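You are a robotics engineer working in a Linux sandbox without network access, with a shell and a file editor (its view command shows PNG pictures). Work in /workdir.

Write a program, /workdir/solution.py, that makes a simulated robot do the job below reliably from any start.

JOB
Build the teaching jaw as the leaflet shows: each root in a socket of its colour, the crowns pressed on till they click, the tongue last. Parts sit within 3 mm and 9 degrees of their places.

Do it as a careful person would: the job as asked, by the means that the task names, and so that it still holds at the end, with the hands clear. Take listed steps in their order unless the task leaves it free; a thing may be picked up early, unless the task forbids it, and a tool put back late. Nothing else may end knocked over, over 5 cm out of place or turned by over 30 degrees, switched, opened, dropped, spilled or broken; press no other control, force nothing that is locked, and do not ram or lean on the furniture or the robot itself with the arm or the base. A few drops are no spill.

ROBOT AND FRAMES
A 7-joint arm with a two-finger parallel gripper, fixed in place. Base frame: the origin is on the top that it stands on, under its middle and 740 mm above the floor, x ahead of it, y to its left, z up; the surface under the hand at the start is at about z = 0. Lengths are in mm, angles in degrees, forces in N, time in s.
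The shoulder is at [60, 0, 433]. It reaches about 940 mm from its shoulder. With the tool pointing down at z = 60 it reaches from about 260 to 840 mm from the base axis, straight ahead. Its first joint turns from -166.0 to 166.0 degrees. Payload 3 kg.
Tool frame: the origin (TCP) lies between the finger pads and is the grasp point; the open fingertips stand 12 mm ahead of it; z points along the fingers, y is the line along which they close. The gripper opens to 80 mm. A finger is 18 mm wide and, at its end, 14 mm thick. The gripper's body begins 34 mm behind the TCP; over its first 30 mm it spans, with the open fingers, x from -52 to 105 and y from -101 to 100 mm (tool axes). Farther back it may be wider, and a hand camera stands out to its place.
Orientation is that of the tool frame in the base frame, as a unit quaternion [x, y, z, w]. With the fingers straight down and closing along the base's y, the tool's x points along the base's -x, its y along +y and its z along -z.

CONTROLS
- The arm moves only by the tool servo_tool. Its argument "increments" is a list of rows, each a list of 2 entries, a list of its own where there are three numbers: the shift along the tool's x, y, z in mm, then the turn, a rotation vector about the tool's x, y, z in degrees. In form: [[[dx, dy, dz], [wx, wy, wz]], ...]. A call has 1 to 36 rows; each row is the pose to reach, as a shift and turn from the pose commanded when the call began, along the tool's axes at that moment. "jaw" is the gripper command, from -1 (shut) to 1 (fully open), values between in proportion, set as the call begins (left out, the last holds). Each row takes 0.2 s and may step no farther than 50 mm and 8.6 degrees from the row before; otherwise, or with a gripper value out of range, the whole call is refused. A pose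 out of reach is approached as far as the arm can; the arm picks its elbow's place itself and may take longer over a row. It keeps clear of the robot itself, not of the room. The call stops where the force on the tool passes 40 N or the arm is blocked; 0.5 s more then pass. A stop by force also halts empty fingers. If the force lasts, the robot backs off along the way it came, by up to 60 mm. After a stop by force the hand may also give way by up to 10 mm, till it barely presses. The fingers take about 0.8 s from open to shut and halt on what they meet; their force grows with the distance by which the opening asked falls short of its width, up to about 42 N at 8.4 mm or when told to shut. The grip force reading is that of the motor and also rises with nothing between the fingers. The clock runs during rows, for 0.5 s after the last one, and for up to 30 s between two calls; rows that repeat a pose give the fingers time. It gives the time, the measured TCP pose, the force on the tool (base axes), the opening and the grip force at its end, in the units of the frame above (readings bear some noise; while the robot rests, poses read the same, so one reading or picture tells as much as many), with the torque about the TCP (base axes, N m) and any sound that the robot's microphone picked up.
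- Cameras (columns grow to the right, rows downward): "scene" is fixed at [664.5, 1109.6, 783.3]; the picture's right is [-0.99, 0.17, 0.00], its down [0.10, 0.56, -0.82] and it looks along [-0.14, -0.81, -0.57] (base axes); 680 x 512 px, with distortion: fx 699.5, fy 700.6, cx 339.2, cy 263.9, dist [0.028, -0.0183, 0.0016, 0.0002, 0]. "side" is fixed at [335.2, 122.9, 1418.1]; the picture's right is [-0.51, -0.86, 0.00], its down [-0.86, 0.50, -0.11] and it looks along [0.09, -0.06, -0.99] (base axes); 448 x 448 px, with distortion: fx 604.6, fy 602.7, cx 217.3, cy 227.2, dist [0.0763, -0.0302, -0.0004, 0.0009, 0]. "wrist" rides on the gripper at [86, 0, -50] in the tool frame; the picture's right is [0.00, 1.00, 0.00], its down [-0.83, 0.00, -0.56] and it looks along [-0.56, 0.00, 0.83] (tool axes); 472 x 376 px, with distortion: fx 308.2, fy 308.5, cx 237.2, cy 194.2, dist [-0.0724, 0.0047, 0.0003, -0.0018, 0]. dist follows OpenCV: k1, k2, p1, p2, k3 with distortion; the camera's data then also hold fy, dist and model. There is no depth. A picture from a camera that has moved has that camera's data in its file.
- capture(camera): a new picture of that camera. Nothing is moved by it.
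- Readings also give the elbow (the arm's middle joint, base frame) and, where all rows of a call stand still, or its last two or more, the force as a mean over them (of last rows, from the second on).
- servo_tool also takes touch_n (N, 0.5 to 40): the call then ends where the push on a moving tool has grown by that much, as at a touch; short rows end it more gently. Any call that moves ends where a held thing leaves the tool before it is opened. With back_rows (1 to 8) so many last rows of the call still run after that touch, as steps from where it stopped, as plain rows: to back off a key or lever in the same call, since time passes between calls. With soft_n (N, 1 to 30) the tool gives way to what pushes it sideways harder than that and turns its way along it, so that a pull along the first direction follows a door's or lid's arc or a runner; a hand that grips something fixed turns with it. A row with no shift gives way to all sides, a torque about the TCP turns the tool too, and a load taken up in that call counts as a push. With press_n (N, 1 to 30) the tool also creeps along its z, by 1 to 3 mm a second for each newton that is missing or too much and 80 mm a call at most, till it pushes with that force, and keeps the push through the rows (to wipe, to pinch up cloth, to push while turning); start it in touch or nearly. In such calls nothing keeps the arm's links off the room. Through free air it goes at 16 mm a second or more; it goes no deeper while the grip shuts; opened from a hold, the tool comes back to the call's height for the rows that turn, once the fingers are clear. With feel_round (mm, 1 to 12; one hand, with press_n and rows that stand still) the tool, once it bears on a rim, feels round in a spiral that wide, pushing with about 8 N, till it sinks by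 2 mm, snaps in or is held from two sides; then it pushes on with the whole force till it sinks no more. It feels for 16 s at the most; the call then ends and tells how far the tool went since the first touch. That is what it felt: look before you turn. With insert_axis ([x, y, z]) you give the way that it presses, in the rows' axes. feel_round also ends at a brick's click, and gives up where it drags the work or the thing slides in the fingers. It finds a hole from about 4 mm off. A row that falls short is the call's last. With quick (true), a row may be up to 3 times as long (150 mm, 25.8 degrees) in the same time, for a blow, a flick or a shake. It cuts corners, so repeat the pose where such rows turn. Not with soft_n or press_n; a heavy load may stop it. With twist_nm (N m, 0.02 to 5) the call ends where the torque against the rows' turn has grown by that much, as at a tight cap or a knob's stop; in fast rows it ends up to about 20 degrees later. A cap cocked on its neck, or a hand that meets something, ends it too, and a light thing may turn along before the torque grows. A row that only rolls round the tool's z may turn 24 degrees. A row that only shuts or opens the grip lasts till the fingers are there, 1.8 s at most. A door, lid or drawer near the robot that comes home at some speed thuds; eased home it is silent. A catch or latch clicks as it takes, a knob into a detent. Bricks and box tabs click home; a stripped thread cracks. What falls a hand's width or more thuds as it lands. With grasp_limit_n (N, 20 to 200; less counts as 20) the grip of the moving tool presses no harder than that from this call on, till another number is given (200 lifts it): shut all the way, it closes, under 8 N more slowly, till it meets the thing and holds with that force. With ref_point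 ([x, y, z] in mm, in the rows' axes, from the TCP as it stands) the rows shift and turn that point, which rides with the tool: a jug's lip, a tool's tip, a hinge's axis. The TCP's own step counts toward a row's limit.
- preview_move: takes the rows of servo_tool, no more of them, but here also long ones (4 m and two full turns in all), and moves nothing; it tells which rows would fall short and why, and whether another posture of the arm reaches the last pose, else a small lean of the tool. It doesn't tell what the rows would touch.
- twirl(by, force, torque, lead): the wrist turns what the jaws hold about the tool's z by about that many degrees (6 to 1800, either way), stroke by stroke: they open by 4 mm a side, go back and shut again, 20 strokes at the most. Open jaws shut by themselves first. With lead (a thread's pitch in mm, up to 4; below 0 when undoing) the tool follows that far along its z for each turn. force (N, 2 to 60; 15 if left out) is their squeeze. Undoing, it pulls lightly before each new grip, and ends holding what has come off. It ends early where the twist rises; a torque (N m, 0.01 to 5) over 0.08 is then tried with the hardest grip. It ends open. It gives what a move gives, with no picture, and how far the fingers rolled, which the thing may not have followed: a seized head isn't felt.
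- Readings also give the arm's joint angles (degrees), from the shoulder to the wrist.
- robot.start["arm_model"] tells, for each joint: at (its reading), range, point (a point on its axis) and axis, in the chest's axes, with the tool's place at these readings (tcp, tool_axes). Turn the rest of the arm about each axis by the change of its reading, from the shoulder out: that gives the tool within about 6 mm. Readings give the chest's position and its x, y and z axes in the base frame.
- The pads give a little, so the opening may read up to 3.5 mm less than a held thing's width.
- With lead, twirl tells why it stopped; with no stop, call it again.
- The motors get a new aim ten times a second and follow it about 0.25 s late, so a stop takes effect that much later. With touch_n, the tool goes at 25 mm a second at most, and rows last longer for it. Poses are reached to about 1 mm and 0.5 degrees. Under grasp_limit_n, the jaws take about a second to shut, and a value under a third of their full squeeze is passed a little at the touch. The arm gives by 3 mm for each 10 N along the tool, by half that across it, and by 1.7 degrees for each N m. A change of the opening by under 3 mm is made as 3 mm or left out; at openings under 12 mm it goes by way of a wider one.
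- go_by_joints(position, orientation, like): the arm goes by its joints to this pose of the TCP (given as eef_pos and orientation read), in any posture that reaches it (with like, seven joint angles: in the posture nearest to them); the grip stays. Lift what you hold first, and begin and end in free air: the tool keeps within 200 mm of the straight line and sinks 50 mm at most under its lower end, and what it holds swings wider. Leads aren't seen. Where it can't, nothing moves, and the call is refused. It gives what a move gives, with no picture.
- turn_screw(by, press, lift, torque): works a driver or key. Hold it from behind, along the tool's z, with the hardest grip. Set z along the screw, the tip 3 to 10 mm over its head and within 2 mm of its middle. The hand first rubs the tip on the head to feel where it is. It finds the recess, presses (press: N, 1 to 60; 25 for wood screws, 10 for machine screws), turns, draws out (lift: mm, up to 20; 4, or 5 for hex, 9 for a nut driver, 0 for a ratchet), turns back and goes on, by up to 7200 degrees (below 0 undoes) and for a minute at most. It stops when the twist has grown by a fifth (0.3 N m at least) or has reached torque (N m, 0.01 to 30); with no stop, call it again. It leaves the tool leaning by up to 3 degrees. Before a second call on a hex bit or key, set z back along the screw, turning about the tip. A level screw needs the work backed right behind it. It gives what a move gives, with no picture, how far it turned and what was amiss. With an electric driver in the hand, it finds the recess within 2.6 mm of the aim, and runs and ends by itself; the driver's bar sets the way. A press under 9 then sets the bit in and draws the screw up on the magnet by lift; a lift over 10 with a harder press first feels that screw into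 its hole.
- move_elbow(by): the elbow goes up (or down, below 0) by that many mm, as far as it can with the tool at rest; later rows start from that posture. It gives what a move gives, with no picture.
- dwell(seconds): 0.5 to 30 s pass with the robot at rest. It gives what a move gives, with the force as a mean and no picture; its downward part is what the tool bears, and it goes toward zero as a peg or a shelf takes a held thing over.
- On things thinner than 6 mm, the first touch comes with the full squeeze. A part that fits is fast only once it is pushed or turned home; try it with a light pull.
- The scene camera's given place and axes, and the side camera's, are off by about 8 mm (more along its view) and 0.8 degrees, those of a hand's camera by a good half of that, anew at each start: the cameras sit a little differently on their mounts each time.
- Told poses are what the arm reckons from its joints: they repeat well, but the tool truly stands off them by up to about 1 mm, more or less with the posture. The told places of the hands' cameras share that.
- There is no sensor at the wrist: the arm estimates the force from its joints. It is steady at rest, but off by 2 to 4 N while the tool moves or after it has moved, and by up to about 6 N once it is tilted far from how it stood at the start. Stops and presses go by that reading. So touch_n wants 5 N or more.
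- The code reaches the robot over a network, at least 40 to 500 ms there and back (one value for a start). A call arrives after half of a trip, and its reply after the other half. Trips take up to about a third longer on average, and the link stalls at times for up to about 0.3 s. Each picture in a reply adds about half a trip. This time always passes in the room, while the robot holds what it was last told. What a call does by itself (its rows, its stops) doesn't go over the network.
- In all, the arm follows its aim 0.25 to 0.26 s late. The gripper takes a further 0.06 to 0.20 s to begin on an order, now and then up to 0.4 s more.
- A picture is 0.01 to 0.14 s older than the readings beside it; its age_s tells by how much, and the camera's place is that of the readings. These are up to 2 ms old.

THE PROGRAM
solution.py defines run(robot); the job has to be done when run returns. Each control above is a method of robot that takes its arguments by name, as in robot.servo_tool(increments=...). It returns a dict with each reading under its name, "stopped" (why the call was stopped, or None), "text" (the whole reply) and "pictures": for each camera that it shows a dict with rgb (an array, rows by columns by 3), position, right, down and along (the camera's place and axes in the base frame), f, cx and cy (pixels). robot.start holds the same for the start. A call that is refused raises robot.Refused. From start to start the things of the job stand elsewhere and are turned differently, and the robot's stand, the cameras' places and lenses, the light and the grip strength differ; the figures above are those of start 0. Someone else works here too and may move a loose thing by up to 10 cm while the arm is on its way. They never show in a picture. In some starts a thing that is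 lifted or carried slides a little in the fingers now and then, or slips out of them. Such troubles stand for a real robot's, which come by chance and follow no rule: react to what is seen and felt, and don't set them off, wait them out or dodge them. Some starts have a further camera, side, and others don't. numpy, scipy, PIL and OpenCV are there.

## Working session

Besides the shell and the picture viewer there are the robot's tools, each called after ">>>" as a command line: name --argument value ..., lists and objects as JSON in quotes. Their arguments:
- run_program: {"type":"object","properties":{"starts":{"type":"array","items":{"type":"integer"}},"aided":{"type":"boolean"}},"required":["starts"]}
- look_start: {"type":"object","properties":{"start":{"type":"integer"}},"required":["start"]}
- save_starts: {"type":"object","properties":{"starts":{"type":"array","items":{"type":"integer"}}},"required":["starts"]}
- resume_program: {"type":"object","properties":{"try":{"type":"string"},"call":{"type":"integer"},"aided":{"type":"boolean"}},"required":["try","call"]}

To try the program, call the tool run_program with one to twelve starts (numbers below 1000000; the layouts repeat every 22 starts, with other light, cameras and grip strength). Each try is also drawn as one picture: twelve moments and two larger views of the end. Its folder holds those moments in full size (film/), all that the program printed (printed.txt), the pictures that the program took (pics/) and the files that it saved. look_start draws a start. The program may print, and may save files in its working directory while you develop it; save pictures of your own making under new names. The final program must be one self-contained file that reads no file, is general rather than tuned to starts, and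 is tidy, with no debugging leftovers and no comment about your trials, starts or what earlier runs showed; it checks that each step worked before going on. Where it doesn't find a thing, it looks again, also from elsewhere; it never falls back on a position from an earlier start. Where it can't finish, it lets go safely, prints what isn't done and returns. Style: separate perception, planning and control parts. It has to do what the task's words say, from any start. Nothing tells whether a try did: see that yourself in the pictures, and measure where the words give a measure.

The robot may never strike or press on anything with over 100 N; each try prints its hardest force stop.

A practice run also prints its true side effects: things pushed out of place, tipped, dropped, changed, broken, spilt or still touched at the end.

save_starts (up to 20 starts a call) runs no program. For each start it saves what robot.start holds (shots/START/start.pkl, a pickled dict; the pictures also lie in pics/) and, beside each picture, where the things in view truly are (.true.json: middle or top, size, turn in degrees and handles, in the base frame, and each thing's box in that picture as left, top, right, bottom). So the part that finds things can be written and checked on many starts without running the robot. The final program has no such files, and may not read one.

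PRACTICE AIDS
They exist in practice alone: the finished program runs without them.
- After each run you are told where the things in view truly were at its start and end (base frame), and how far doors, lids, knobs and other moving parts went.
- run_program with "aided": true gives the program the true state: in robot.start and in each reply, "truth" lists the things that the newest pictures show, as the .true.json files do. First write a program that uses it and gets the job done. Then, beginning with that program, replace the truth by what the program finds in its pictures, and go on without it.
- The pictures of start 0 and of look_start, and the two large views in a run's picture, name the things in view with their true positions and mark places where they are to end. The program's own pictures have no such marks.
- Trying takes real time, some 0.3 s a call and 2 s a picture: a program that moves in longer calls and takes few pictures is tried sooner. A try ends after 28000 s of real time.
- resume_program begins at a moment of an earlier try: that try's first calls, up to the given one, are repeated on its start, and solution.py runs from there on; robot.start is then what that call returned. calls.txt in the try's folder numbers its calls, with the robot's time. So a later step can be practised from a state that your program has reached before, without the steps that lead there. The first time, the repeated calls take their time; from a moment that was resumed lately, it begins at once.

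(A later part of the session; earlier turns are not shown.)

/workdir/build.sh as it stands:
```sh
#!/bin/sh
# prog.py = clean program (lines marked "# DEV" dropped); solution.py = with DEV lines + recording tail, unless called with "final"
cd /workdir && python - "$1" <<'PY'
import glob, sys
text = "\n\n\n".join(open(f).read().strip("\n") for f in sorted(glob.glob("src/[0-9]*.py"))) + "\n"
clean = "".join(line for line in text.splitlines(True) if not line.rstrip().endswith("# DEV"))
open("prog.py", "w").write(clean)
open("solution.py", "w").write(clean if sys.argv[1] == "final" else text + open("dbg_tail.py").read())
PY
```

```bash
cd /workdir && cat src/32_grasp.py
```

```text
# ======================================================================================
# Planning: grasps, and transfers of a part to its seat or to a spot for a better grasp
# ======================================================================================

CARRY_HEIGHT = 88
GRIP_PLAY, TIGHT_PLAY = 9, 5.5
LEANS = np.array([10, *range(20, 71, 5), 80, 90, 105, 120, 127, 135, 143, 150, 165, 180])
# Ways out of a site, once the hand has risen clear of the part: straight up, or slanting to get from under something.
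EXITS = [UP] + [place(flat(0, 0, 0, heading), unit(np.array([1, 0, 0.7]))) for heading in range(0, 360, 45)]


@dataclass(eq=False)
class Grasp:
    """The tool's pose in the part's frame, the width between the pads, and by how much more they open."""
    pose: np.ndarray
    width: float
    play: float

    @property
    def lean(self):
        return 180 - tilt_of(self.pose)


@dataclass(eq=False)
class Site:
    """Where a grasp takes or leaves a part, and how the arm gets there: from the hover by way of the entry."""
    grasp: Grasp
    rest: np.ndarray
    cost: float = 0.0
    seat: int = None
    entry: np.ndarray = None
    hover: np.ndarray = None
    posture: np.ndarray = None

    @property
    def tool(self):
        return self.rest @ self.grasp.pose

    def way_out(self, tool):
        """The entry and the hover for a tool pose that has been corrected a little."""
        return [shifted(tool, (stop - self.tool)[:3, 3]) for stop in (self.entry, self.hover)]


def cheapest(sites):
    return sorted((site for site in sites if site.cost < np.inf), key=lambda site: site.cost)


@functools.lru_cache(100)
def grasps_along(kind, heading, roll):
    """Poses, widths and costs of the grasps that close along one direction and meet the kind well inside the pads."""
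    frame = flat(0, 0, kind.grip, heading) @ pose(turn=(roll, 0, 0))
    cells = block(np.arange(-24, 25), [0], np.arange(-28, 23))
    front, back = np.full(len(cells), -np.inf), np.full(len(cells), np.inf)
    for piece in kind.pieces:
        sides = ConvexHull(place(inverse(frame), piece)).equations
        facing = sides[:, 1] + 1e-9
        crossing = -(cells @ sides[:, :3].T + sides[:, 3]) / facing
        low, high = crossing[:, facing < 0].max(1), crossing[:, facing > 0].min(1)
        front, back = np.where(low < high, [np.maximum(front, high), np.minimum(back, low)], [front, back])
    cells, front, back = (values[front > back] for values in (cells, front, back))
    askew = abs(wrap(heading, 90))
    found = []
    for lean in (0, *LEANS, *-LEANS):
        heights = [-20, -17, -14, -11, -8, -4, 0] if abs(lean) > 110 else [-12, -8, -4, 0, 3, 6, 9]
        shifts = np.unique(block(-np.sign(lean) * np.array([0, 4, 7, 9, 11]), [0], heights), axis=0)
        turned = downward((0, 0, 0), 0, lean)
        inset = ((9, 1, 12) - np.abs((cells - shifts[:, None]) @ turned[:3, :3]))[..., ::2].min(-1)
        (near, far), inner = ((np.where(inset > edge, back, 99).min(1), np.where(inset > edge, front, -99).max(1))
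                              for edge in (-1.5, 2.5))
        width = far - near
        slope = width - (inner[1] - inner[0])
        costs = (abs(lean) / 30 + askew / 15 + min(askew / 5, 1) + abs(roll) / 4 + np.abs(shifts).sum(1) / 10
                 + 2 * slope)
        poses = np.tile(turned, (len(shifts), 1, 1))
        poses[:, :3, 3] = shifts + np.outer(near + far, (0, 0.5, 0))
        good = ((inset > 2.5).sum(1) > 20) & (slope < 1.8) & (width < 80 - GRIP_PLAY)
        found.append((frame @ poses[good], width[good], costs[good]))
    return [np.concatenate(column) for column in zip(*found)]


def closings(part):
    """Groups of closing directions (heading, roll) in the part's frame, each with its play, the soundest first."""
    headings = range(0, 360, 15)
    groups = [[(heading, 0) for heading in headings if abs(wrap(heading, 90)) in askew]
              for askew in ([0], [15], [30, 45])]
    if tilt_of(part.pose) > 5:
        level_heading = round(np.degrees(np.arctan2(part.pose[2, 1], part.pose[2, 0])))
        groups[0] += [(level_heading, 0), (level_heading + 180, 0)]
    rolled = [list(itertools.product(headings, (-roll, roll))) for roll in (10, 20, 30)]
    fine = [list(itertools.product(range(0, 360, 5), (-roll, roll))) for roll in (6, 16)]
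    tight = [sum(groups, []), *rolled, *fine]
    return [(group, GRIP_PLAY) for group in groups] + [(group, TIGHT_PLAY) for group in tight]


def lowered(kind, T):
    """The pose moved up or down till the part's lowest corner is on the table."""
    return shifted(T, -place(T, kind.corners)[:, 2].min() * UP)


def shaved(thing, by):
    """The thing with its faces set back, so that the hand may pass it with less than the usual margin."""
    shape = copy.copy(thing.shape)
    shape.bounds = shape.bounds - by
    return Thing(shape, thing.pose)


class Transfers:
    """Plans how to move one part: a source and a target site with the same grasp."""

    def __init__(self, planner, scene, part, start, without=None, leeway=0):
        self.planner, self.scene, self.part, self.kind, self.start = planner, scene, part, part.shape, start
        self.things = [shaved(thing, leeway) if thing.shape in BYSTANDERS else thing
                       for thing in scene.things if thing not in (part, without)]
        self.closings = closings(part)
        self.upside_down = tilt_of(part.pose) > 135
        self.taken = {}

    def hardship(self, paths, openings, things):
        """The cost of little room and a stretched arm along each path of tool poses; infinite where it can't be."""
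        spare = self.planner.kinematics.spare(paths[:, 0])
        costs = np.where((spare > 4) & (paths[:, 0, 2, 2] < -0.3), np.exp(-np.abs(spare) / 12), np.inf)
        possible = np.flatnonzero(costs < np.inf)
        for batch in np.array_split(possible, len(possible) // 200 + 1) if len(possible) else ():
            hands = np.array([hand_balls(round(opening)) for opening in openings[batch]])
            gaps = room(carried(paths[batch], hands[:, None]), things, 12).min(1)
            margin = np.minimum(gaps[:, :FINGER_BALLS].min(1) - 0.3, gaps[:, FINGER_BALLS:].min(1) / 2.5 - 1)
            costs[batch] += np.where(margin > 0, 0.5 / (0.4 + np.abs(margin)), np.inf)
        return costs

    def roomy(self, sites, path, things):
        if sites:
            openings = np.array([site.grasp.width + site.grasp.play for site in sites])
            for site, cost in zip(sites, self.hardship(np.array([path(site) for site in sites]), openings, things)):
                site.cost += cost
        return cheapest(sites)

    def leaving(self, site, direction):
        """A copy of the site with its way out in that direction."""
        balls = carried(site.tool, hand_balls(round(site.grasp.width)))
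        lowest = min((balls[:, 2] - balls[:, 3]).min(), place(site.rest, self.kind.corners)[:, 2].min())
        entry = shifted(site.tool, 30 * UP)
        hover = shifted(entry, direction * max(0, CARRY_HEIGHT - 30 - lowest) / direction[2])
        return replace(site, entry=entry, hover=hover, cost=site.cost + 2 * (direction is not UP))

    def reachable(self, sites):
        kinematics = self.planner.kinematics
        low, costs = self.planner.reach(np.array([site.tool for site in sites]), self.things, self.start)
        high, valid = kinematics.solve(np.array([site.hover for site in sites]), low)
        valid &= room(self.planner.links(high), self.things).min(1) > 8
        for site, cost, posture in zip(sites, np.where(valid, costs + kinematics.strain(high), np.inf), high):
            site.cost, site.posture = site.cost + cost + 4 * self.planner.failures_at(site.tool), posture
        return cheapest(sites)

    def accessible(self, sites, things, limit, exits):
        """The cheapest of the sites from which the hand gets out, and which the arm reaches all the way."""
        def path(site):
            return [shifted(start, share * (end - start)[:3, 3]) for share in (0.2, 0.45, 0.7, 1)
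                    for start, end in ((site.tool, site.entry), (site.entry, site.hover))]

        chosen = []
        for first in range(0, min(len(sites), 3000), 50):
            options = [self.roomy([self.leaving(site, direction) for site in sites[first:first + 50]], path, things)
                       for direction in exits]
            batch = list({(site.grasp, id(site.rest)): site for site in cheapest(sum(options, []))[::-1]}.values())
            chosen += self.reachable(batch) if batch else []
            if len(chosen) >= limit:
                break
        return cheapest(chosen)[:limit]

    def sources(self, group, exits):
        things = self.things + [self.part]
        if group not in self.taken:
            sites, (directions, play) = [], self.closings[group]
            for direction in directions:
                poses, widths, costs = grasps_along(self.kind, *direction)
                costs = costs + self.hardship((self.part.pose @ poses)[:, None], widths + play, things)
                sites += [Site(Grasp(poses[k], widths[k], play), self.part.pose, costs[k] + 2 * (play < GRIP_PLAY))
                          for k in np.flatnonzero(costs < np.inf)]
            self.taken[group] = cheapest(site for site in sites if not self.upside_down or self.lying(site.grasp))
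        if (group, len(exits)) not in self.taken:
            self.taken[group, len(exits)] = self.accessible(self.taken[group], things, 150, exits)
        return self.taken[group, len(exits)]

    def target(self, sites):
        """The best of these target sites, or None."""
        found = self.accessible(self.roomy(sites, lambda site: [site.tool], self.things), self.things, 10, EXITS[:1])
        return found[0] if found else None

    def best(self, targets_of, groups, count):
        """The cheapest pair of a source and a target, from the first group of closings that has one, or None."""
        for group, exits in itertools.product(range(groups), (EXITS[:1], EXITS[1:])):
            sources = {source.grasp: source for source in self.sources(group, exits)[:count]}
            if target := self.target([replace(target, cost=target.cost + source.cost)
                                      for source in sources.values() for target in targets_of(source.grasp)]):
                return sources[target.grasp], target
        return None

    def seats(self, grasp):
        """A root may be let go a little above its socket's floor; what is pressed on needs a straight grasp."""
        if not self.kind.rooted and grasp.lean > 14:
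            return []
        return [Site(grasp, self.scene.seat(self.kind, seat) @ flat(0, 0, rise, yaw), rise / 4, seat)
                for seat in self.scene.open_seats(self.kind) for yaw in ((0,) if self.kind.keyed else (0, 180))
                for rise in ((0, 6, 12, 15) if self.kind.rooted else (0,))]

    def clearance(self, spots, things):
        """How much room the part would have at these spots; none near the table's edge or the ends of the reach."""
        radius = np.linalg.norm(spots - self.planner.kinematics.shoulder * (1, 1, 0), axis=1)
        clear = np.min([depth(spots + 8 * UP, thing) for thing in things], 0) - self.kind.radius
        return clear * ((radius > 340) & (radius < 660) & (self.scene.table.margin(spots) > 80))

    def open_places(self):
        """Places in the open with their costs, the nearest first."""
        spots = level(0, 25).reshape(-1, 3)
        clear, away = self.clearance(spots, self.things), np.linalg.norm(spots - self.part.middle, axis=1)
        rating = np.where((clear > 15) & (away > 50), clear.clip(max=80) - away / 8, -np.inf)
        chosen = []
        while len(chosen) < 4 and rating.max() > -np.inf:
            chosen.append(spots[rating.argmax()])
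            rating[np.linalg.norm(spots - chosen[-1], axis=1) < 70] = -np.inf
        return [(flat(*spot, yaw), rank / 4) for rank, spot in enumerate(chosen) for yaw in range(0, 360, 60)]

    def wall_places(self):
        """Places along the trays' sides with their costs; the x axis of each points at its tray."""
        sides = [(0, TRAY.half[0], along) for along in (-70, -35, 0, 35, 70)] + [(90, TRAY.half[1], 0)]
        places = []
        for tray in (thing for thing in self.things if thing.shape is TRAY):
            poses = np.array([tray.pose @ flat(0, 0, 0, yaw + half_turn) @ pose((-half - 1.5, along, 0))
                              for yaw, half, along in sides for half_turn in (0, 180)])
            clear = self.clearance(poses[:, :3, 3], [thing for thing in self.things if thing is not tray])
            places += [(T, 30 / gap) for T, gap in zip(poses, clear) if gap > 20]
        return places

    def on_table(self, grasp, attitude, places, fall):
        """Sites with the part in this attitude. Where the hand would meet the table, the part may fall so far."""
        attitude = lowered(self.kind, attitude)
        tool = attitude @ grasp.pose
        balls = carried(tool, hand_balls(round(grasp.width + grasp.play)))
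        heights = balls[:, 2] - balls[:, 3]
        rise = max(0, 1.5 - heights[:FINGER_BALLS].min(), 4 - heights[FINGER_BALLS:].min())
        if tool[2, 2] > -0.3 or rise > fall:
            return []
        return [Site(grasp, shifted(T @ attitude, rise * UP), cost + rise) for T, cost in places]

    def standing(self, grasp, fall=0):
        """Sites that stand the part up; a broad one may be let go at a tilt, and rights itself."""
        tilts = (0,) if self.kind.rooted or grasp.lean < 50 else (0, 15, -15, 30, -30)
        return [replace(site, cost=site.cost + abs(tilt) / 8) for tilt in tilts
                for site in self.on_table(grasp, pose(turn=tilt * grasp.pose[:3, 1]), self.open_places, fall)]

    def dropping(self, grasp):
        return self.standing(grasp, 14)

    def lying(self, grasp):
        """Sites that lay the part on its side. A crown would roll on, so its cusps are put against a tray."""
        sites = []
        for tilt in (90, -90):
            attitude = pose(turn=tilt * unit(grasp.pose[:3, 1] * (1, 1, 0)))
            attitude = flat(0, 0, 0, -np.degrees(np.arctan2(attitude[1, 2], attitude[0, 2]))) @ attitude
            if self.kind in MOUTHS:
                sites += self.on_table(grasp, attitude @ pose(-2 * self.kind.half[2] * UP), self.wall_places, 6)
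            else:
                sites += self.on_table(grasp, attitude @ pose(-self.kind.middle), self.open_places, 6)
        return sites

    def direct(self):
        return self.best(self.seats, 5 if self.kind.rooted else 1, 150)

    def aside(self):
        return self.best(self.standing, len(self.closings), 60)

    def plan(self):
        """Straight to the seat, unless that is much more awkward than standing the part up in the open first.

        A part that is upside down is first laid on its side.
        """
        if self.upside_down:
            return self.best(self.lying, len(self.closings), 60)
        direct = self.direct()
        if direct and direct[1].cost < 7:
            return direct
        staged = self.aside()
        if staged and direct:
            there = stood(Thing(self.kind, staged[1].rest), [])
            onward = Transfers(self.planner, self.scene, there, self.start, self.part).direct()
            risk = 2 * self.kind.radius / self.kind.half[0] - 3
            return staged if onward and staged[1].cost + onward[1].cost + risk < direct[1].cost else direct
        if staged or direct or tilt_of(self.part.pose) < 10:
            return staged or direct
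        return self.best(self.dropping if self.kind in MOUTHS else self.lying, len(self.closings), 60)

    def onward(self, grasp, to_seat):
        """The best target for a part that is already in the fingers, or None."""
        for targets_of in (self.seats, self.standing, self.lying, self.dropping)[not to_seat:]:
            if target := self.target(targets_of(grasp)):
                return target
        return None

    def cramp(self, way):
        """How awkward the part would lie after sliding this way; infinite if it can't go there."""
        corners = place(self.part.pose, self.kind.corners[::3]) + np.linspace(0.2, 1, 5)[:, None, None] * way
        gaps = np.min([depth(corners, thing).min(1) for thing in self.things], 0)
        spot = self.part.middle + way
        if gaps.min() < 1.5 or self.scene.table.margin(spot) < self.kind.radius + 20:
            return np.inf
        overhead = room(np.array([[*spot[:2], 110, 0]]), self.things, 110)[0]
        radius = np.linalg.norm((spot - self.planner.kinematics.shoulder)[:2])
        return ((110 - overhead) / 15 + max(25 - gaps[-1], 0) / 8 + abs(radius - np.clip(radius, 300, 680)) / 30
                + np.linalg.norm(way) / 60)

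    def dragging(self):
        """Sites between which the shut fingertips, bearing on the part, draw it into the open; or None."""
        corners = place(self.part.pose, self.kind.corners)
        if corners[:, 2].min() > 3:
            return None
        top = corners[corners[:, 2] > corners[:, 2].max() - 2].mean(0)
        sites = []
        for heading, lean, spin in itertools.product(range(0, 360, 15), range(0, 61, 10), range(0, 360, 15)):
            tool = downward(top, heading, lean) @ flat(0, 0, 0, spin)
            tool = tool @ pose((*np.tanh(8 * tool[2, :2]) * (9, 14), -FINGERTIP))
            sites.append(Site(Grasp(inverse(self.part.pose) @ tool, 0, 0), self.part.pose,
                              lean / 20 + 6 * np.abs(tool[2, :2]).min()))
        sources = self.accessible(self.roomy(sites, lambda site: [site.tool], self.things), self.things, 40, EXITS)
        sources = {source.grasp: source for source in sources}
        ways = [place(flat(0, 0, 0, heading), (length, 0, 0)) for heading in range(0, 360, 20) for length in (35, 70)]
        targets = [Site(grasp, shifted(self.part.pose, way), source.cost + cramp)
                   for way, cramp in zip(ways, map(self.cramp, ways)) for grasp, source in sources.items()]
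        target = self.target(self.roomy(cheapest(targets), lambda site: [
            between(sources[site.grasp].tool, site.tool, share) for share in (0.15, 0.4, 0.7)], self.things))
        return target and (sources[target.grasp], target)
```

```bash
cd /workdir && ./build.sh final && python t_lint.py && cmp solution.py prog.py && cp -r src bak/src_024 && cp solution.py bak/final_024.py && grep -c DEV solution.py; grep -nE "open\(|truth|pickle" solution.py | grep -v "arm.open\|self.open\|def open" | head
```

```text
lines 2386 long [] 3 blank 0 prints 3
unused numpy 12
undefined set()
0
```

>>> run_program --starts '[72,73,74,75,76,77,78,79,80,81,82,83]' --aided false

```text
start 72: the program ran to its end; ended at 1489 s after 711 calls; force stops 0; side effects: none; picture: runs/024_start72/film.png
truly, at the start (base frame, mm): teaching jaw middle [494.0, 66.0, 22.0], turned -135.0 degrees; model incisor middle [287.0, -211.0, 25.0], turned 166.0 degrees; model incisor middle [311.0, -167.0, 25.0], turned -16.0 degrees; model canine middle [451.0, 344.0, 27.0], turned -83.0 degrees; model premolar middle [756.0, 328.0, 25.0], turned -124.0 degrees; model premolar middle [370.0, 169.0, 25.0], turned -64.0 degrees; model molar stump middle [706.0, 359.0, 20.0], turned 131.0 degrees; model molar middle [365.0, -148.0, 28.0], turned -45.0 degrees; model wisdom tooth middle [536.0, 331.0, 23.0], turned -166.0 degrees; model incisor middle [215.0, -234.0, 25.0], turned 89.0 degrees; model incisor middle [272.0, 125.0, 25.0], turned -95.0 degrees; model canine middle [325.0, 203.0, 27.0], turned -111.0 degrees; model premolar middle [355.0, 259.0, 25.0], turned -154.0 degrees; model premolar stump middle [364.0, -15.0, 20.0], turned -143.0 degrees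; model molar middle [769.0, 241.0, 24.0], turned 115.0 degrees; model implant middle [688.0, 197.0, 24.0], turned 135.0 degrees
truly, at the end (base frame, mm): teaching jaw middle [494.0, 66.0, 22.0], turned -135.0 degrees; model incisor middle [424.0, 122.0, 43.0], turned -127.0 degrees; model incisor middle [454.0, 145.0, 43.0], turned -159.0 degrees; model canine middle [411.0, 86.0, 45.0], turned -91.0 degrees; model premolar middle [413.0, 63.0, 43.0], turned 104.0 degrees; model premolar middle [497.0, 147.0, 43.0], turned -14.0 degrees; model molar stump middle [544.0, 127.0, 38.0], turned 152.0 degrees; model molar middle [574.0, 109.0, 42.0], turned -33.0 degrees; model wisdom tooth middle [601.0, 91.0, 41.0], turned 145.0 degrees; model incisor middle [437.0, 135.0, 43.0], turned -142.0 degrees; model incisor middle [414.0, 105.0, 43.0], turned -110.0 degrees; model canine middle [474.0, 150.0, 45.0], turned -178.0 degrees; model premolar middle [518.0, 140.0, 43.0], turned 157.0 degrees; model premolar stump middle [421.0, 41.0, 38.0], turned -67.0 degrees; model molar middle [434.0, 15.0, 42.0], turned 119.0 degrees; model implant middle [451.0, -14.0, 38.0], turned 123.0 degrees
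Setback: the fingers didn't close on the implant.

start 73: the program ran to its end; ended at 1609 s after 730 calls; force stops 0; side effects: none; picture: runs/024_start73/film.png
truly, at the start (base frame, mm): teaching jaw middle [480.0, 72.0, 22.0], turned -135.0 degrees; model incisor middle [255.0, -38.0, 29.0], turned -135.0 degrees; model incisor middle [361.0, -11.0, 25.0], turned 65.0 degrees; model canine middle [801.0, 154.0, 27.0], turned 163.0 degrees; model premolar middle [766.0, 183.0, 25.0], turned 62.0 degrees; model premolar middle [293.0, 0.0, 29.0], turned 135.0 degrees; model molar stump middle [769.0, 116.0, 20.0], turned 92.0 degrees; model molar middle [335.0, -220.0, 24.0], turned -4.0 degrees; model wisdom tooth middle [687.0, 365.0, 23.0], turned -17.0 degrees; model incisor middle [291.0, -75.0, 29.0], turned 45.0 degrees; model incisor middle [233.0, 75.0, 25.0], turned 145.0 degrees; model canine middle [403.0, -110.0, 31.0], turned -135.0 degrees; model premolar middle [858.0, 68.0, 25.0], turned -98.0 degrees; model premolar stump middle [362.0, 268.0, 20.0], turned 86.0 degrees; model molar middle [750.0, 311.0, 24.0], turned -40.0 degrees; model implant middle [554.0, 357.0, 20.0], turned 58.0 degrees
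truly, at the end (base frame, mm): teaching jaw middle [480.0, 72.0, 22.0], turned -135.0 degrees; model incisor middle [401.0, 111.0, 43.0], turned -111.0 degrees; model incisor middle [440.0, 151.0, 43.0], turned -159.0 degrees; model canine middle [396.0, 91.0, 45.0], turned -92.0 degrees; model premolar middle [505.0, 145.0, 43.0], turned -22.0 degrees; model premolar middle [483.0, 152.0, 43.0], turned 167.0 degrees; model molar stump middle [531.0, 132.0, 38.0], turned 152.0 degrees; model molar middle [560.0, 115.0, 42.0], turned -33.0 degrees; model wisdom tooth middle [455.0, -35.0, 41.0], turned -55.0 degrees; model incisor middle [410.0, 128.0, 43.0], turned -127.0 degrees; model incisor middle [423.0, 142.0, 43.0], turned -142.0 degrees; model canine middle [460.0, 155.0, 45.0], turned -179.0 degrees; model premolar middle [399.0, 69.0, 43.0], turned 104.0 degrees; model premolar stump middle [407.0, 47.0, 38.0], turned -67.0 degrees; model molar middle [419.0, 21.0, 42.0], turned -61.0 degrees; model implant middle [437.0, -8.0, 38.0], turned -57.0 degrees
Setback: the molar slipped out of the fingers.

start 74: the program ran to its end; ended at 1449 s after 760 calls; force stops 0; side effects: none; picture: runs/024_start74/film.png
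truly, at the start (base frame, mm): teaching jaw middle [418.0, 140.0, 22.0], turned -134.0 degrees; model incisor middle [184.0, 33.0, 29.0], turned -135.0 degrees; model incisor middle [231.0, 296.0, 25.0], turned 175.0 degrees; model canine middle [610.0, 173.0, 27.0], turned -91.0 degrees; model premolar middle [359.0, 353.0, 25.0], turned -46.0 degrees; model premolar middle [381.0, -63.0, 25.0], turned -129.0 degrees; model molar stump middle [481.0, 425.0, 20.0], turned -83.0 degrees; model molar middle [294.0, -78.0, 28.0], turned -45.0 degrees; model wisdom tooth middle [290.0, 367.0, 23.0], turned -124.0 degrees; model incisor middle [281.0, 235.0, 25.0], turned 146.0 degrees; model incisor middle [223.0, 229.0, 25.0], turned 76.0 degrees; model canine middle [322.0, -211.0, 27.0], turned 117.0 degrees; model premolar middle [757.0, 305.0, 25.0], turned -77.0 degrees; model premolar stump middle [278.0, -159.0, 20.0], turned -12.0 degrees; model molar middle [658.0, 311.0, 24.0], turned -50.0 degrees; model implant middle [393.0, 385.0, 20.0], turned 75.0 degrees
truly, at the end (base frame, mm): teaching jaw middle [418.0, 140.0, 22.0], turned -134.0 degrees; model incisor middle [337.0, 179.0, 43.0], turned -110.0 degrees; model incisor middle [346.0, 195.0, 43.0], turned -127.0 degrees; model canine middle [397.0, 223.0, 45.0], turned -177.0 degrees; model premolar middle [441.0, 214.0, 43.0], turned -22.0 degrees; model premolar middle [419.0, 221.0, 43.0], turned -13.0 degrees; model molar stump middle [467.0, 202.0, 38.0], turned 153.0 degrees; model molar middle [497.0, 185.0, 42.0], turned -32.0 degrees; model wisdom tooth middle [395.0, 34.0, 41.0], turned 126.0 degrees; model incisor middle [376.0, 219.0, 43.0], turned -158.0 degrees; model incisor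 middle [360.0, 209.0, 43.0], turned -141.0 degrees; model canine middle [333.0, 158.0, 45.0], turned -91.0 degrees; model premolar middle [337.0, 136.0, 43.0], turned -75.0 degrees; model premolar stump middle [345.0, 114.0, 38.0], turned -66.0 degrees; model molar middle [358.0, 89.0, 42.0], turned -60.0 degrees; model implant middle [376.0, 60.0, 38.0], turned -56.0 degrees
Setback: the wisdom tooth slipped out of the fingers.

start 75: the program ran to its end; ended at 7667 s after 2715 calls; force stops 0; side effects: none; picture: runs/024_start75/film.png
truly, at the start (base frame, mm): teaching jaw middle [480.0, 71.0, 22.0], turned -135.0 degrees; model incisor middle [255.0, -38.0, 29.0], turned -135.0 degrees; model incisor middle [411.0, -68.0, 25.0], turned -111.0 degrees; model canine middle [298.0, 112.0, 27.0], turned -160.0 degrees; model premolar middle [868.0, 47.0, 25.0], turned 38.0 degrees; model premolar middle [293.0, 0.0, 29.0], turned 135.0 degrees; model molar stump middle [789.0, 367.0, 20.0], turned 169.0 degrees; model molar middle [448.0, -136.0, 24.0], turned 55.0 degrees; model wisdom tooth middle [604.0, 437.0, 23.0], turned 92.0 degrees; model incisor middle [411.0, -165.0, 25.0], turned -20.0 degrees; model incisor middle [191.0, -234.0, 25.0], turned -10.0 degrees; model canine middle [378.0, -243.0, 27.0], turned 10.0 degrees; model premolar middle [374.0, 176.0, 25.0], turned 37.0 degrees; model premolar stump middle [282.0, 200.0, 20.0], turned -130.0 degrees; model molar middle [786.0, 172.0, 24.0], turned 152.0 degrees; model implant middle [718.0, 360.0, 20.0], turned 7.0 degrees
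truly, at the end (base frame, mm): teaching jaw middle [480.0, 71.0, 22.0], turned -135.0 degrees; model incisor middle [440.0, 151.0, 43.0], turned -160.0 degrees; model incisor middle [401.0, 112.0, 43.0], turned -110.0 degrees; model canine middle [461.0, 155.0, 45.0], turned -178.0 degrees; model premolar middle [399.0, 69.0, 43.0], turned -77.0 degrees; model premolar middle [483.0, 152.0, 43.0], turned 166.0 degrees; model molar stump middle [531.0, 132.0, 38.0], turned 151.0 degrees; model molar middle [560.0, 114.0, 42.0], turned 147.0 degrees; model wisdom tooth middle [587.0, 97.0, 41.0], turned 145.0 degrees; model incisor middle [410.0, 128.0, 43.0], turned -128.0 degrees; model incisor middle [424.0, 141.0, 43.0], turned -142.0 degrees; model canine middle [397.0, 91.0, 45.0], turned -92.0 degrees; model premolar middle [504.0, 145.0, 43.0], turned -23.0 degrees; model premolar stump middle [407.0, 47.0, 38.0], turned 113.0 degrees; model molar middle [419.0, 21.0, 42.0], turned 118.0 degrees; model implant middle [437.0, -8.0, 38.0], turned -57.0 degrees
Setback: the fingers didn't close on the white crown.
Setback: there is no way to take the white crown.
Setback: there is no way to take the white crown.
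Setback: there is no way to take the white crown.
Setback: the white crown isn't where it was.
Setback: there is no way to take the white crown.
Setback: the white crown isn't where it was.
Setback: the white crown isn't where it was.
Setback: there is no way to take the white crown.
Setback: there is no way to take the white crown.
Setback: there is no way to take the white crown.
Setback: there is no way to take the white crown.
Setback: there is no way to take the white crown.
Setback: there is no way to take the white crown.
Setback: there is no way to take the white crown.
Setback: there is no way to take the white crown.
Setback: the white crown isn't where it was.
Setback: there is no way to take the white crown.
Setback: the white crown isn't where it was.
Setback: there is no way to take the white crown.
Setback: there is no way to take the white crown.
Setback: there is no way to take the white crown.
Setback: there is no way to take the white crown.
Setback: there is no way to take the white crown.
Setback: the white crown isn't where it was.
Setback: the white crown isn't where it was.
Setback: the white crown isn't where it was.
Setback: there is no way to take the white crown.
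Setback: there is no way to take the white crown.
Setback: there is no way to take the white crown.
Setback: there is no way to take the white crown.
Setback: the white crown isn't where it was.
Not done: 1 x white crown not fitted.
Not done: 1 x tongue not fitted.

start 76: the program ran to its end; ended at 1279 s after 642 calls; force stops 0; side effects: none; picture: runs/024_start76/film.png
truly, at the start (base frame, mm): teaching jaw middle [479.0, 70.0, 22.0], turned -136.0 degrees; model incisor middle [469.0, -144.0, 25.0], turned 51.0 degrees; model incisor middle [318.0, -18.0, 29.0], turned -49.0 degrees; model canine middle [500.0, 405.0, 27.0], turned -101.0 degrees; model premolar middle [709.0, 319.0, 25.0], turned -155.0 degrees; model premolar middle [284.0, 22.0, 29.0], turned 131.0 degrees; model molar stump middle [276.0, 136.0, 20.0], turned -104.0 degrees; model molar middle [345.0, -132.0, 28.0], turned -49.0 degrees; model wisdom tooth middle [464.0, 329.0, 23.0], turned 16.0 degrees; model incisor middle [426.0, -254.0, 25.0], turned -61.0 degrees; model incisor middle [304.0, -333.0, 25.0], turned -63.0 degrees; model canine middle [373.0, -293.0, 27.0], turned 77.0 degrees; model premolar middle [807.0, 376.0, 25.0], turned 77.0 degrees; model premolar stump middle [427.0, 270.0, 20.0], turned -73.0 degrees; model molar middle [765.0, 284.0, 24.0], turned 42.0 degrees; model implant middle [643.0, 343.0, 20.0], turned 143.0 degrees
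truly, at the end (base frame, mm): teaching jaw middle [479.0, 70.0, 22.0], turned -136.0 degrees; model incisor middle [441.0, 151.0, 43.0], turned -161.0 degrees; model incisor middle [400.0, 112.0, 43.0], turned -112.0 degrees; model canine middle [396.0, 92.0, 45.0], turned -92.0 degrees; model premolar middle [505.0, 143.0, 43.0], turned 156.0 degrees; model premolar middle [484.0, 151.0, 43.0], turned 165.0 degrees; model molar stump middle [531.0, 130.0, 38.0], turned 150.0 degrees; model molar middle [417.0, 21.0, 42.0], turned -62.0 degrees; model wisdom tooth middle [586.0, 93.0, 41.0], turned -36.0 degrees; model incisor middle [410.0, 128.0, 43.0], turned -129.0 degrees; model incisor middle [424.0, 141.0, 43.0], turned -144.0 degrees; model canine middle [461.0, 154.0, 45.0], turned -179.0 degrees; model premolar middle [398.0, 69.0, 43.0], turned -77.0 degrees; model premolar stump middle [405.0, 47.0, 38.0], turned -69.0 degrees; model molar middle [560.0, 112.0, 42.0], turned -34.0 degrees; model implant middle [434.0, -8.0, 38.0], turned 122.0 degrees

start 77: the program ran to its end; ended at 1163 s after 649 calls; force stops 0; side effects: none; picture: runs/024_start77/film.png
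truly, at the start (base frame, mm): teaching jaw middle [483.0, 82.0, 22.0], turned -133.0 degrees; model incisor middle [269.0, 71.0, 25.0], turned -7.0 degrees; model incisor middle [302.0, 115.0, 25.0], turned -40.0 degrees; model canine middle [415.0, 318.0, 27.0], turned -73.0 degrees; model premolar middle [620.0, 323.0, 25.0], turned -138.0 degrees; model premolar middle [277.0, 7.0, 29.0], turned 133.0 degrees; model molar stump middle [338.0, 257.0, 20.0], turned 153.0 degrees; model molar middle [325.0, -276.0, 24.0], turned -125.0 degrees; model wisdom tooth middle [883.0, 225.0, 23.0], turned 57.0 degrees; model incisor middle [425.0, -163.0, 25.0], turned -149.0 degrees; model incisor middle [459.0, -109.0, 25.0], turned 161.0 degrees; model canine middle [451.0, -258.0, 27.0], turned -146.0 degrees; model premolar middle [398.0, 237.0, 25.0], turned -167.0 degrees; model premolar stump middle [348.0, -69.0, 24.0], turned -137.0 degrees; model molar middle [551.0, 384.0, 24.0], turned 126.0 degrees; model implant middle [791.0, 222.0, 20.0], turned -36.0 degrees
truly, at the end (base frame, mm): teaching jaw middle [483.0, 82.0, 22.0], turned -133.0 degrees; model incisor middle [440.0, 160.0, 43.0], turned -158.0 degrees; model incisor middle [402.0, 119.0, 43.0], turned -109.0 degrees; model canine middle [461.0, 165.0, 45.0], turned -176.0 degrees; model premolar middle [505.0, 156.0, 43.0], turned 159.0 degrees; model premolar middle [402.0, 76.0, 43.0], turned -75.0 degrees; model molar stump middle [532.0, 145.0, 38.0], turned 153.0 degrees; model molar middle [424.0, 30.0, 42.0], turned -59.0 degrees; model wisdom tooth middle [588.0, 111.0, 41.0], turned 147.0 degrees; model incisor middle [411.0, 136.0, 43.0], turned -127.0 degrees; model incisor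 middle [424.0, 150.0, 43.0], turned -140.0 degrees; model canine middle [399.0, 99.0, 45.0], turned -89.0 degrees; model premolar middle [483.0, 163.0, 43.0], turned 168.0 degrees; model premolar stump middle [411.0, 55.0, 38.0], turned -66.0 degrees; model molar middle [561.0, 128.0, 42.0], turned 149.0 degrees; model implant middle [443.0, 1.0, 38.0], turned -55.0 degrees
Setback: the tongue slipped out of the fingers.

start 78: the program ran to its end; ended at 1422 s after 700 calls; force stops 0; side effects: none; picture: runs/024_start78/film.png
truly, at the start (base frame, mm): teaching jaw middle [485.0, 60.0, 22.0], turned -135.0 degrees; model incisor middle [325.0, 233.0, 25.0], turned -13.0 degrees; model incisor middle [276.0, 19.0, 27.0], turned 146.0 degrees; model canine middle [821.0, 208.0, 27.0], turned 96.0 degrees; model premolar middle [784.0, 171.0, 25.0], turned 167.0 degrees; model premolar middle [451.0, -265.0, 25.0], turned -52.0 degrees; model molar stump middle [686.0, 449.0, 20.0], turned 39.0 degrees; model molar middle [349.0, -120.0, 28.0], turned -43.0 degrees; model wisdom tooth middle [530.0, 437.0, 23.0], turned -17.0 degrees; model incisor middle [381.0, -178.0, 25.0], turned 169.0 degrees; model incisor middle [282.0, -106.0, 25.0], turned -36.0 degrees; model canine middle [238.0, -209.0, 27.0], turned 170.0 degrees; model premolar middle [396.0, 278.0, 25.0], turned 51.0 degrees; model premolar stump middle [348.0, -45.0, 24.0], turned -133.0 degrees; model molar middle [678.0, 107.0, 24.0], turned -66.0 degrees; model implant middle [719.0, 252.0, 20.0], turned 134.0 degrees
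truly, at the end (base frame, mm): teaching jaw middle [485.0, 60.0, 22.0], turned -135.0 degrees; model incisor middle [445.0, 139.0, 43.0], turned -158.0 degrees; model incisor middle [405.0, 100.0, 43.0], turned -112.0 degrees; model canine middle [401.0, 80.0, 45.0], turned -92.0 degrees; model premolar middle [488.0, 141.0, 43.0], turned 165.0 degrees; model premolar middle [404.0, 57.0, 43.0], turned 105.0 degrees; model molar stump middle [535.0, 121.0, 38.0], turned -29.0 degrees; model molar middle [565.0, 103.0, 42.0], turned -33.0 degrees; model wisdom tooth middle [460.0, -46.0, 41.0], turned -55.0 degrees; model incisor middle [428.0, 130.0, 43.0], turned -142.0 degrees; model incisor middle [415.0, 116.0, 43.0], turned -128.0 degrees; model canine middle [465.0, 144.0, 45.0], turned -179.0 degrees; model premolar middle [509.0, 133.0, 43.0], turned -23.0 degrees; model premolar stump middle [412.0, 35.0, 38.0], turned -67.0 degrees; model molar middle [424.0, 9.0, 42.0], turned -62.0 degrees; model implant middle [442.0, -20.0, 38.0], turned 123.0 degrees

start 79: the program ran to its end; ended at 1401 s after 694 calls; force stops 0; side effects: none; picture: runs/024_start79/film.png
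truly, at the start (base frame, mm): teaching jaw middle [460.0, 253.0, 22.0], turned -132.0 degrees; model incisor middle [249.0, 276.0, 25.0], turned -93.0 degrees; model incisor middle [294.0, 140.0, 29.0], turned -45.0 degrees; model canine middle [730.0, 498.0, 27.0], turned -48.0 degrees; model premolar middle [763.0, 352.0, 25.0], turned 35.0 degrees; model premolar middle [388.0, -59.0, 25.0], turned -176.0 degrees; model molar stump middle [255.0, 344.0, 20.0], turned 99.0 degrees; model molar middle [267.0, -105.0, 24.0], turned -34.0 degrees; model wisdom tooth middle [832.0, 357.0, 23.0], turned -124.0 degrees; model incisor middle [368.0, 64.0, 29.0], turned 56.0 degrees; model incisor middle [293.0, 65.0, 29.0], turned 135.0 degrees; model canine middle [204.0, 253.0, 27.0], turned 168.0 degrees; model premolar middle [750.0, 303.0, 25.0], turned -147.0 degrees; model premolar stump middle [392.0, 12.0, 20.0], turned 121.0 degrees; model molar middle [376.0, 455.0, 24.0], turned 159.0 degrees; model implant middle [654.0, 284.0, 20.0], turned -145.0 degrees
truly, at the end (base frame, mm): teaching jaw middle [460.0, 253.0, 22.0], turned -132.0 degrees; model incisor middle [416.0, 330.0, 43.0], turned -156.0 degrees; model incisor middle [379.0, 288.0, 43.0], turned -107.0 degrees; model canine middle [376.0, 268.0, 45.0], turned -88.0 degrees; model premolar middle [380.0, 245.0, 43.0], turned 107.0 degrees; model premolar middle [481.0, 327.0, 43.0], turned 161.0 degrees; model molar stump middle [508.0, 316.0, 38.0], turned 154.0 degrees; model molar middle [538.0, 301.0, 42.0], turned -30.0 degrees; model wisdom tooth middle [565.0, 284.0, 41.0], turned -32.0 degrees; model incisor middle [400.0, 319.0, 43.0], turned -140.0 degrees; model incisor middle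 [387.0, 305.0, 43.0], turned -123.0 degrees; model canine middle [436.0, 335.0, 45.0], turned -175.0 degrees; model premolar middle [458.0, 334.0, 43.0], turned -11.0 degrees; model premolar stump middle [389.0, 224.0, 38.0], turned -63.0 degrees; model molar middle [403.0, 199.0, 42.0], turned 122.0 degrees; model implant middle [422.0, 171.0, 38.0], turned 126.0 degrees

start 80: the program ran to its end; ended at 1255 s after 628 calls; force stops 0; side effects: none; picture: runs/024_start80/film.png
truly, at the start (base frame, mm): teaching jaw middle [409.0, 142.0, 22.0], turned -135.0 degrees; model incisor middle [318.0, 26.0, 25.0], turned -167.0 degrees; model incisor middle [235.0, 252.0, 25.0], turned -82.0 degrees; model canine middle [591.0, 294.0, 31.0], turned 49.0 degrees; model premolar middle [725.0, 242.0, 25.0], turned 180.0 degrees; model premolar middle [345.0, 296.0, 25.0], turned 45.0 degrees; model molar stump middle [298.0, 318.0, 20.0], turned 93.0 degrees; model molar middle [324.0, -123.0, 24.0], turned -54.0 degrees; model wisdom tooth middle [741.0, 437.0, 23.0], turned 57.0 degrees; model incisor middle [267.0, 278.0, 25.0], turned 156.0 degrees; model incisor middle [257.0, -41.0, 29.0], turned 135.0 degrees; model canine middle [332.0, -40.0, 31.0], turned -135.0 degrees; model premolar middle [638.0, 343.0, 25.0], turned -158.0 degrees; model premolar stump middle [366.0, -75.0, 20.0], turned -18.0 degrees; model molar middle [677.0, 377.0, 24.0], turned 140.0 degrees; model implant middle [423.0, 340.0, 11.0], turned -62.0 degrees
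truly, at the end (base frame, mm): teaching jaw middle [409.0, 142.0, 22.0], turned -135.0 degrees; model incisor middle [353.0, 212.0, 43.0], turned -143.0 degrees; model incisor middle [330.0, 182.0, 43.0], turned -109.0 degrees; model canine middle [326.0, 162.0, 45.0], turned -92.0 degrees; model premolar middle [328.0, 140.0, 43.0], turned 104.0 degrees; model premolar middle [412.0, 223.0, 43.0], turned -14.0 degrees; model molar stump middle [460.0, 203.0, 38.0], turned -29.0 degrees; model molar middle [489.0, 185.0, 42.0], turned -33.0 degrees; model wisdom tooth middle [516.0, 167.0, 41.0], turned 145.0 degrees; model incisor middle [370.0, 222.0, 43.0], turned -159.0 degrees; model incisor middle [339.0, 199.0, 43.0], turned -126.0 degrees; model canine middle [389.0, 226.0, 45.0], turned -178.0 degrees; model premolar middle [434.0, 216.0, 43.0], turned 157.0 degrees; model premolar stump middle [336.0, 117.0, 38.0], turned 113.0 degrees; model molar middle [349.0, 92.0, 42.0], turned 119.0 degrees; model implant middle [367.0, 62.0, 38.0], turned -57.0 degrees

start 81: the program ran to its end; ended at 1327 s after 691 calls; force stops 1, the hardest at 40 N; side effects: none; picture: runs/024_start81/film.png
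truly, at the start (base frame, mm): teaching jaw middle [486.0, 60.0, 22.0], turned -136.0 degrees; model incisor middle [211.0, 14.0, 29.0], turned -133.0 degrees; model incisor middle [375.0, -125.0, 25.0], turned -170.0 degrees; model canine middle [601.0, 157.0, 27.0], turned -19.0 degrees; model premolar middle [817.0, 128.0, 25.0], turned -19.0 degrees; model premolar middle [395.0, 194.0, 25.0], turned -88.0 degrees; model molar stump middle [635.0, 359.0, 20.0], turned -88.0 degrees; model molar middle [367.0, -279.0, 24.0], turned -135.0 degrees; model wisdom tooth middle [805.0, 382.0, 23.0], turned 135.0 degrees; model incisor middle [287.0, 222.0, 25.0], turned -60.0 degrees; model incisor middle [301.0, 132.0, 25.0], turned -172.0 degrees; model canine middle [362.0, -54.0, 31.0], turned -133.0 degrees; model premolar middle [488.0, 302.0, 25.0], turned 83.0 degrees; model premolar stump middle [431.0, -145.0, 20.0], turned 20.0 degrees; model molar middle [702.0, 462.0, 24.0], turned -6.0 degrees; model implant middle [665.0, 297.0, 20.0], turned 84.0 degrees
truly, at the end (base frame, mm): teaching jaw middle [485.0, 59.0, 22.0], turned -136.0 degrees; model incisor middle [430.0, 131.0, 43.0], turned -145.0 degrees; model incisor middle [417.0, 118.0, 43.0], turned -129.0 degrees; model canine middle [468.0, 144.0, 45.0], turned -180.0 degrees; model premolar middle [405.0, 58.0, 43.0], turned -77.0 degrees; model premolar middle [512.0, 132.0, 43.0], turned -24.0 degrees; model molar stump middle [537.0, 119.0, 38.0], turned 150.0 degrees; model molar middle [566.0, 101.0, 42.0], turned -34.0 degrees; model wisdom tooth middle [458.0, -46.0, 41.0], turned -56.0 degrees; model incisor middle [407.0, 101.0, 43.0], turned -112.0 degrees; model incisor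 middle [448.0, 140.0, 43.0], turned -161.0 degrees; model canine middle [402.0, 81.0, 45.0], turned -93.0 degrees; model premolar middle [490.0, 140.0, 43.0], turned -16.0 degrees; model premolar stump middle [411.0, 37.0, 38.0], turned -69.0 degrees; model molar middle [424.0, 10.0, 42.0], turned -63.0 degrees; model implant middle [441.0, -19.0, 38.0], turned 122.0 degrees

start 82: the program ran to its end; ended at 1385 s after 700 calls; force stops 0; side effects: none; picture: runs/024_start82/film.png
truly, at the start (base frame, mm): teaching jaw middle [289.0, 290.0, 22.0], turned -90.0 degrees; model incisor middle [418.0, 131.0, 25.0], turned -18.0 degrees; model incisor middle [233.0, 139.0, 25.0], turned -99.0 degrees; model canine middle [95.0, 434.0, 27.0], turned -63.0 degrees; model premolar middle [478.0, 676.0, 25.0], turned -144.0 degrees; model premolar middle [474.0, 61.0, 25.0], turned -32.0 degrees; model molar stump middle [415.0, 561.0, 20.0], turned -94.0 degrees; model molar middle [363.0, 53.0, 28.0], turned 0.0 degrees; model wisdom tooth middle [272.0, 656.0, 23.0], turned -39.0 degrees; model incisor middle [62.0, 292.0, 25.0], turned -120.0 degrees; model incisor middle [141.0, 273.0, 25.0], turned -87.0 degrees; model canine middle [363.0, 107.0, 31.0], turned -90.0 degrees; model premolar middle [245.0, 515.0, 29.0], turned -2.0 degrees; model premolar stump middle [426.0, 34.0, 20.0], turned -57.0 degrees; model molar middle [411.0, 489.0, 24.0], turned 9.0 degrees; model implant middle [140.0, 686.0, 20.0], turned 134.0 degrees
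truly, at the end (base frame, mm): teaching jaw middle [289.0, 290.0, 22.0], turned -90.0 degrees; model incisor middle [200.0, 280.0, 43.0], turned -83.0 degrees; model incisor middle [205.0, 262.0, 43.0], turned -65.0 degrees; model canine middle [216.0, 335.0, 45.0], turned -133.0 degrees; model premolar middle [234.0, 231.0, 43.0], turned 149.0 degrees; model premolar middle [234.0, 349.0, 43.0], turned -149.0 degrees; model molar stump middle [282.0, 369.0, 38.0], turned 16.0 degrees; model molar middle [315.0, 377.0, 42.0], turned 12.0 degrees; model wisdom tooth middle [347.0, 197.0, 41.0], turned -10.0 degrees; model incisor middle [200.0, 299.0, 43.0], turned -98.0 degrees; model incisor middle [204.0, 318.0, 43.0], turned -114.0 degrees; model canine middle [216.0, 245.0, 45.0], turned -46.0 degrees; model premolar middle [255.0, 359.0, 43.0], turned 23.0 degrees; model premolar stump middle [255.0, 221.0, 38.0], turned -22.0 degrees; model molar middle [282.0, 211.0, 42.0], turned 164.0 degrees; model implant middle [315.0, 203.0, 38.0], turned -12.0 degrees
Setback: the canine slipped out of the fingers.

start 83: the program ran to its end; ended at 1347 s after 686 calls; force stops 0; side effects: none; picture: runs/024_start83/film.png
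truly, at the start (base frame, mm): teaching jaw middle [490.0, 76.0, 22.0], turned -139.0 degrees; model incisor middle [329.0, 201.0, 25.0], turned -151.0 degrees; model incisor middle [426.0, -85.0, 25.0], turned 174.0 degrees; model canine middle [855.0, 304.0, 27.0], turned -62.0 degrees; model premolar middle [830.0, 83.0, 25.0], turned 44.0 degrees; model premolar middle [293.0, 0.0, 29.0], turned 135.0 degrees; model molar stump middle [757.0, 164.0, 20.0], turned 49.0 degrees; model molar middle [441.0, -136.0, 24.0], turned -130.0 degrees; model wisdom tooth middle [433.0, 275.0, 23.0], turned 118.0 degrees; model incisor middle [383.0, -212.0, 25.0], turned -84.0 degrees; model incisor middle [400.0, 204.0, 25.0], turned 14.0 degrees; model canine middle [282.0, 166.0, 27.0], turned -178.0 degrees; model premolar middle [485.0, 331.0, 25.0], turned 87.0 degrees; model premolar stump middle [366.0, -73.0, 24.0], turned -135.0 degrees; model molar middle [731.0, 259.0, 24.0], turned 150.0 degrees; model implant middle [776.0, 116.0, 20.0], turned 17.0 degrees
truly, at the end (base frame, mm): teaching jaw middle [490.0, 76.0, 22.0], turned -139.0 degrees; model incisor middle [456.0, 159.0, 43.0], turned -162.0 degrees; model incisor middle [439.0, 151.0, 43.0], turned -146.0 degrees; model canine middle [408.0, 102.0, 45.0], turned -96.0 degrees; model premolar middle [409.0, 80.0, 43.0], turned -80.0 degrees; model premolar middle [520.0, 147.0, 43.0], turned -28.0 degrees; model molar stump middle [545.0, 133.0, 38.0], turned -34.0 degrees; model molar middle [426.0, 31.0, 42.0], turned -66.0 degrees; model wisdom tooth middle [598.0, 93.0, 41.0], turned 140.0 degrees; model incisor middle [425.0, 138.0, 43.0], turned -131.0 degrees; model incisor middle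 [414.0, 122.0, 43.0], turned -115.0 degrees; model canine middle [477.0, 161.0, 45.0], turned 177.0 degrees; model premolar middle [499.0, 157.0, 43.0], turned -19.0 degrees; model premolar stump middle [415.0, 57.0, 38.0], turned 108.0 degrees; model molar middle [573.0, 113.0, 42.0], turned 143.0 degrees; model implant middle [441.0, 0.0, 38.0], turned -62.0 degrees
```

```bash
cd /workdir && ls runs/024_start75 runs/024_start75/film && ls runs/024_start75/pics | wc -l && ls runs/024_start75/pics | head -5 && ls runs/024_start72/pics | tail -4 && cat runs/024_start75/pics/$(ls runs/024_start75/pics | grep json | sed -n 50p) | head -50; head -5 runs/024_start75/calls.txt
```

```text
runs/024_start75:
calls.txt
film
film.png
pics
printed.txt
solution.py

runs/024_start75/film:
00_0s.png
01_106s.png
02_341s.png
03_690s.png
04_1166s.png
05_1832s.png
06_2806s.png
07_3691s.png
08_4539s.png
09_5302s.png
10_6544s.png
11_7667s.png
2246
000_scene.json
000_scene.png
000_side.json
000_side.png
000_wrist.json
765_wrist.json
765_wrist.png
767_wrist.json
767_wrist.png
{"position": [898.3, -175.9, 248.4], "right": [-0.8665, -0.4992, 0.0028], "down": [-0.4131, 0.72, 0.5577], "along": [-0.2805, 0.482, -0.83], "f": 308.2, "cx": 237.2, "cy": 194.2, "fy": 308.5, "dist": [-0.0724, 0.0047, 0.0003, -0.0018, 0], "model": "radial", "age_s": 0.029}1 0.3 s capture
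2 2.9 s servo_tool
3 5.9 s go_by_joints
4 6.4 s capture
5 8.6 s go_by_joints
```

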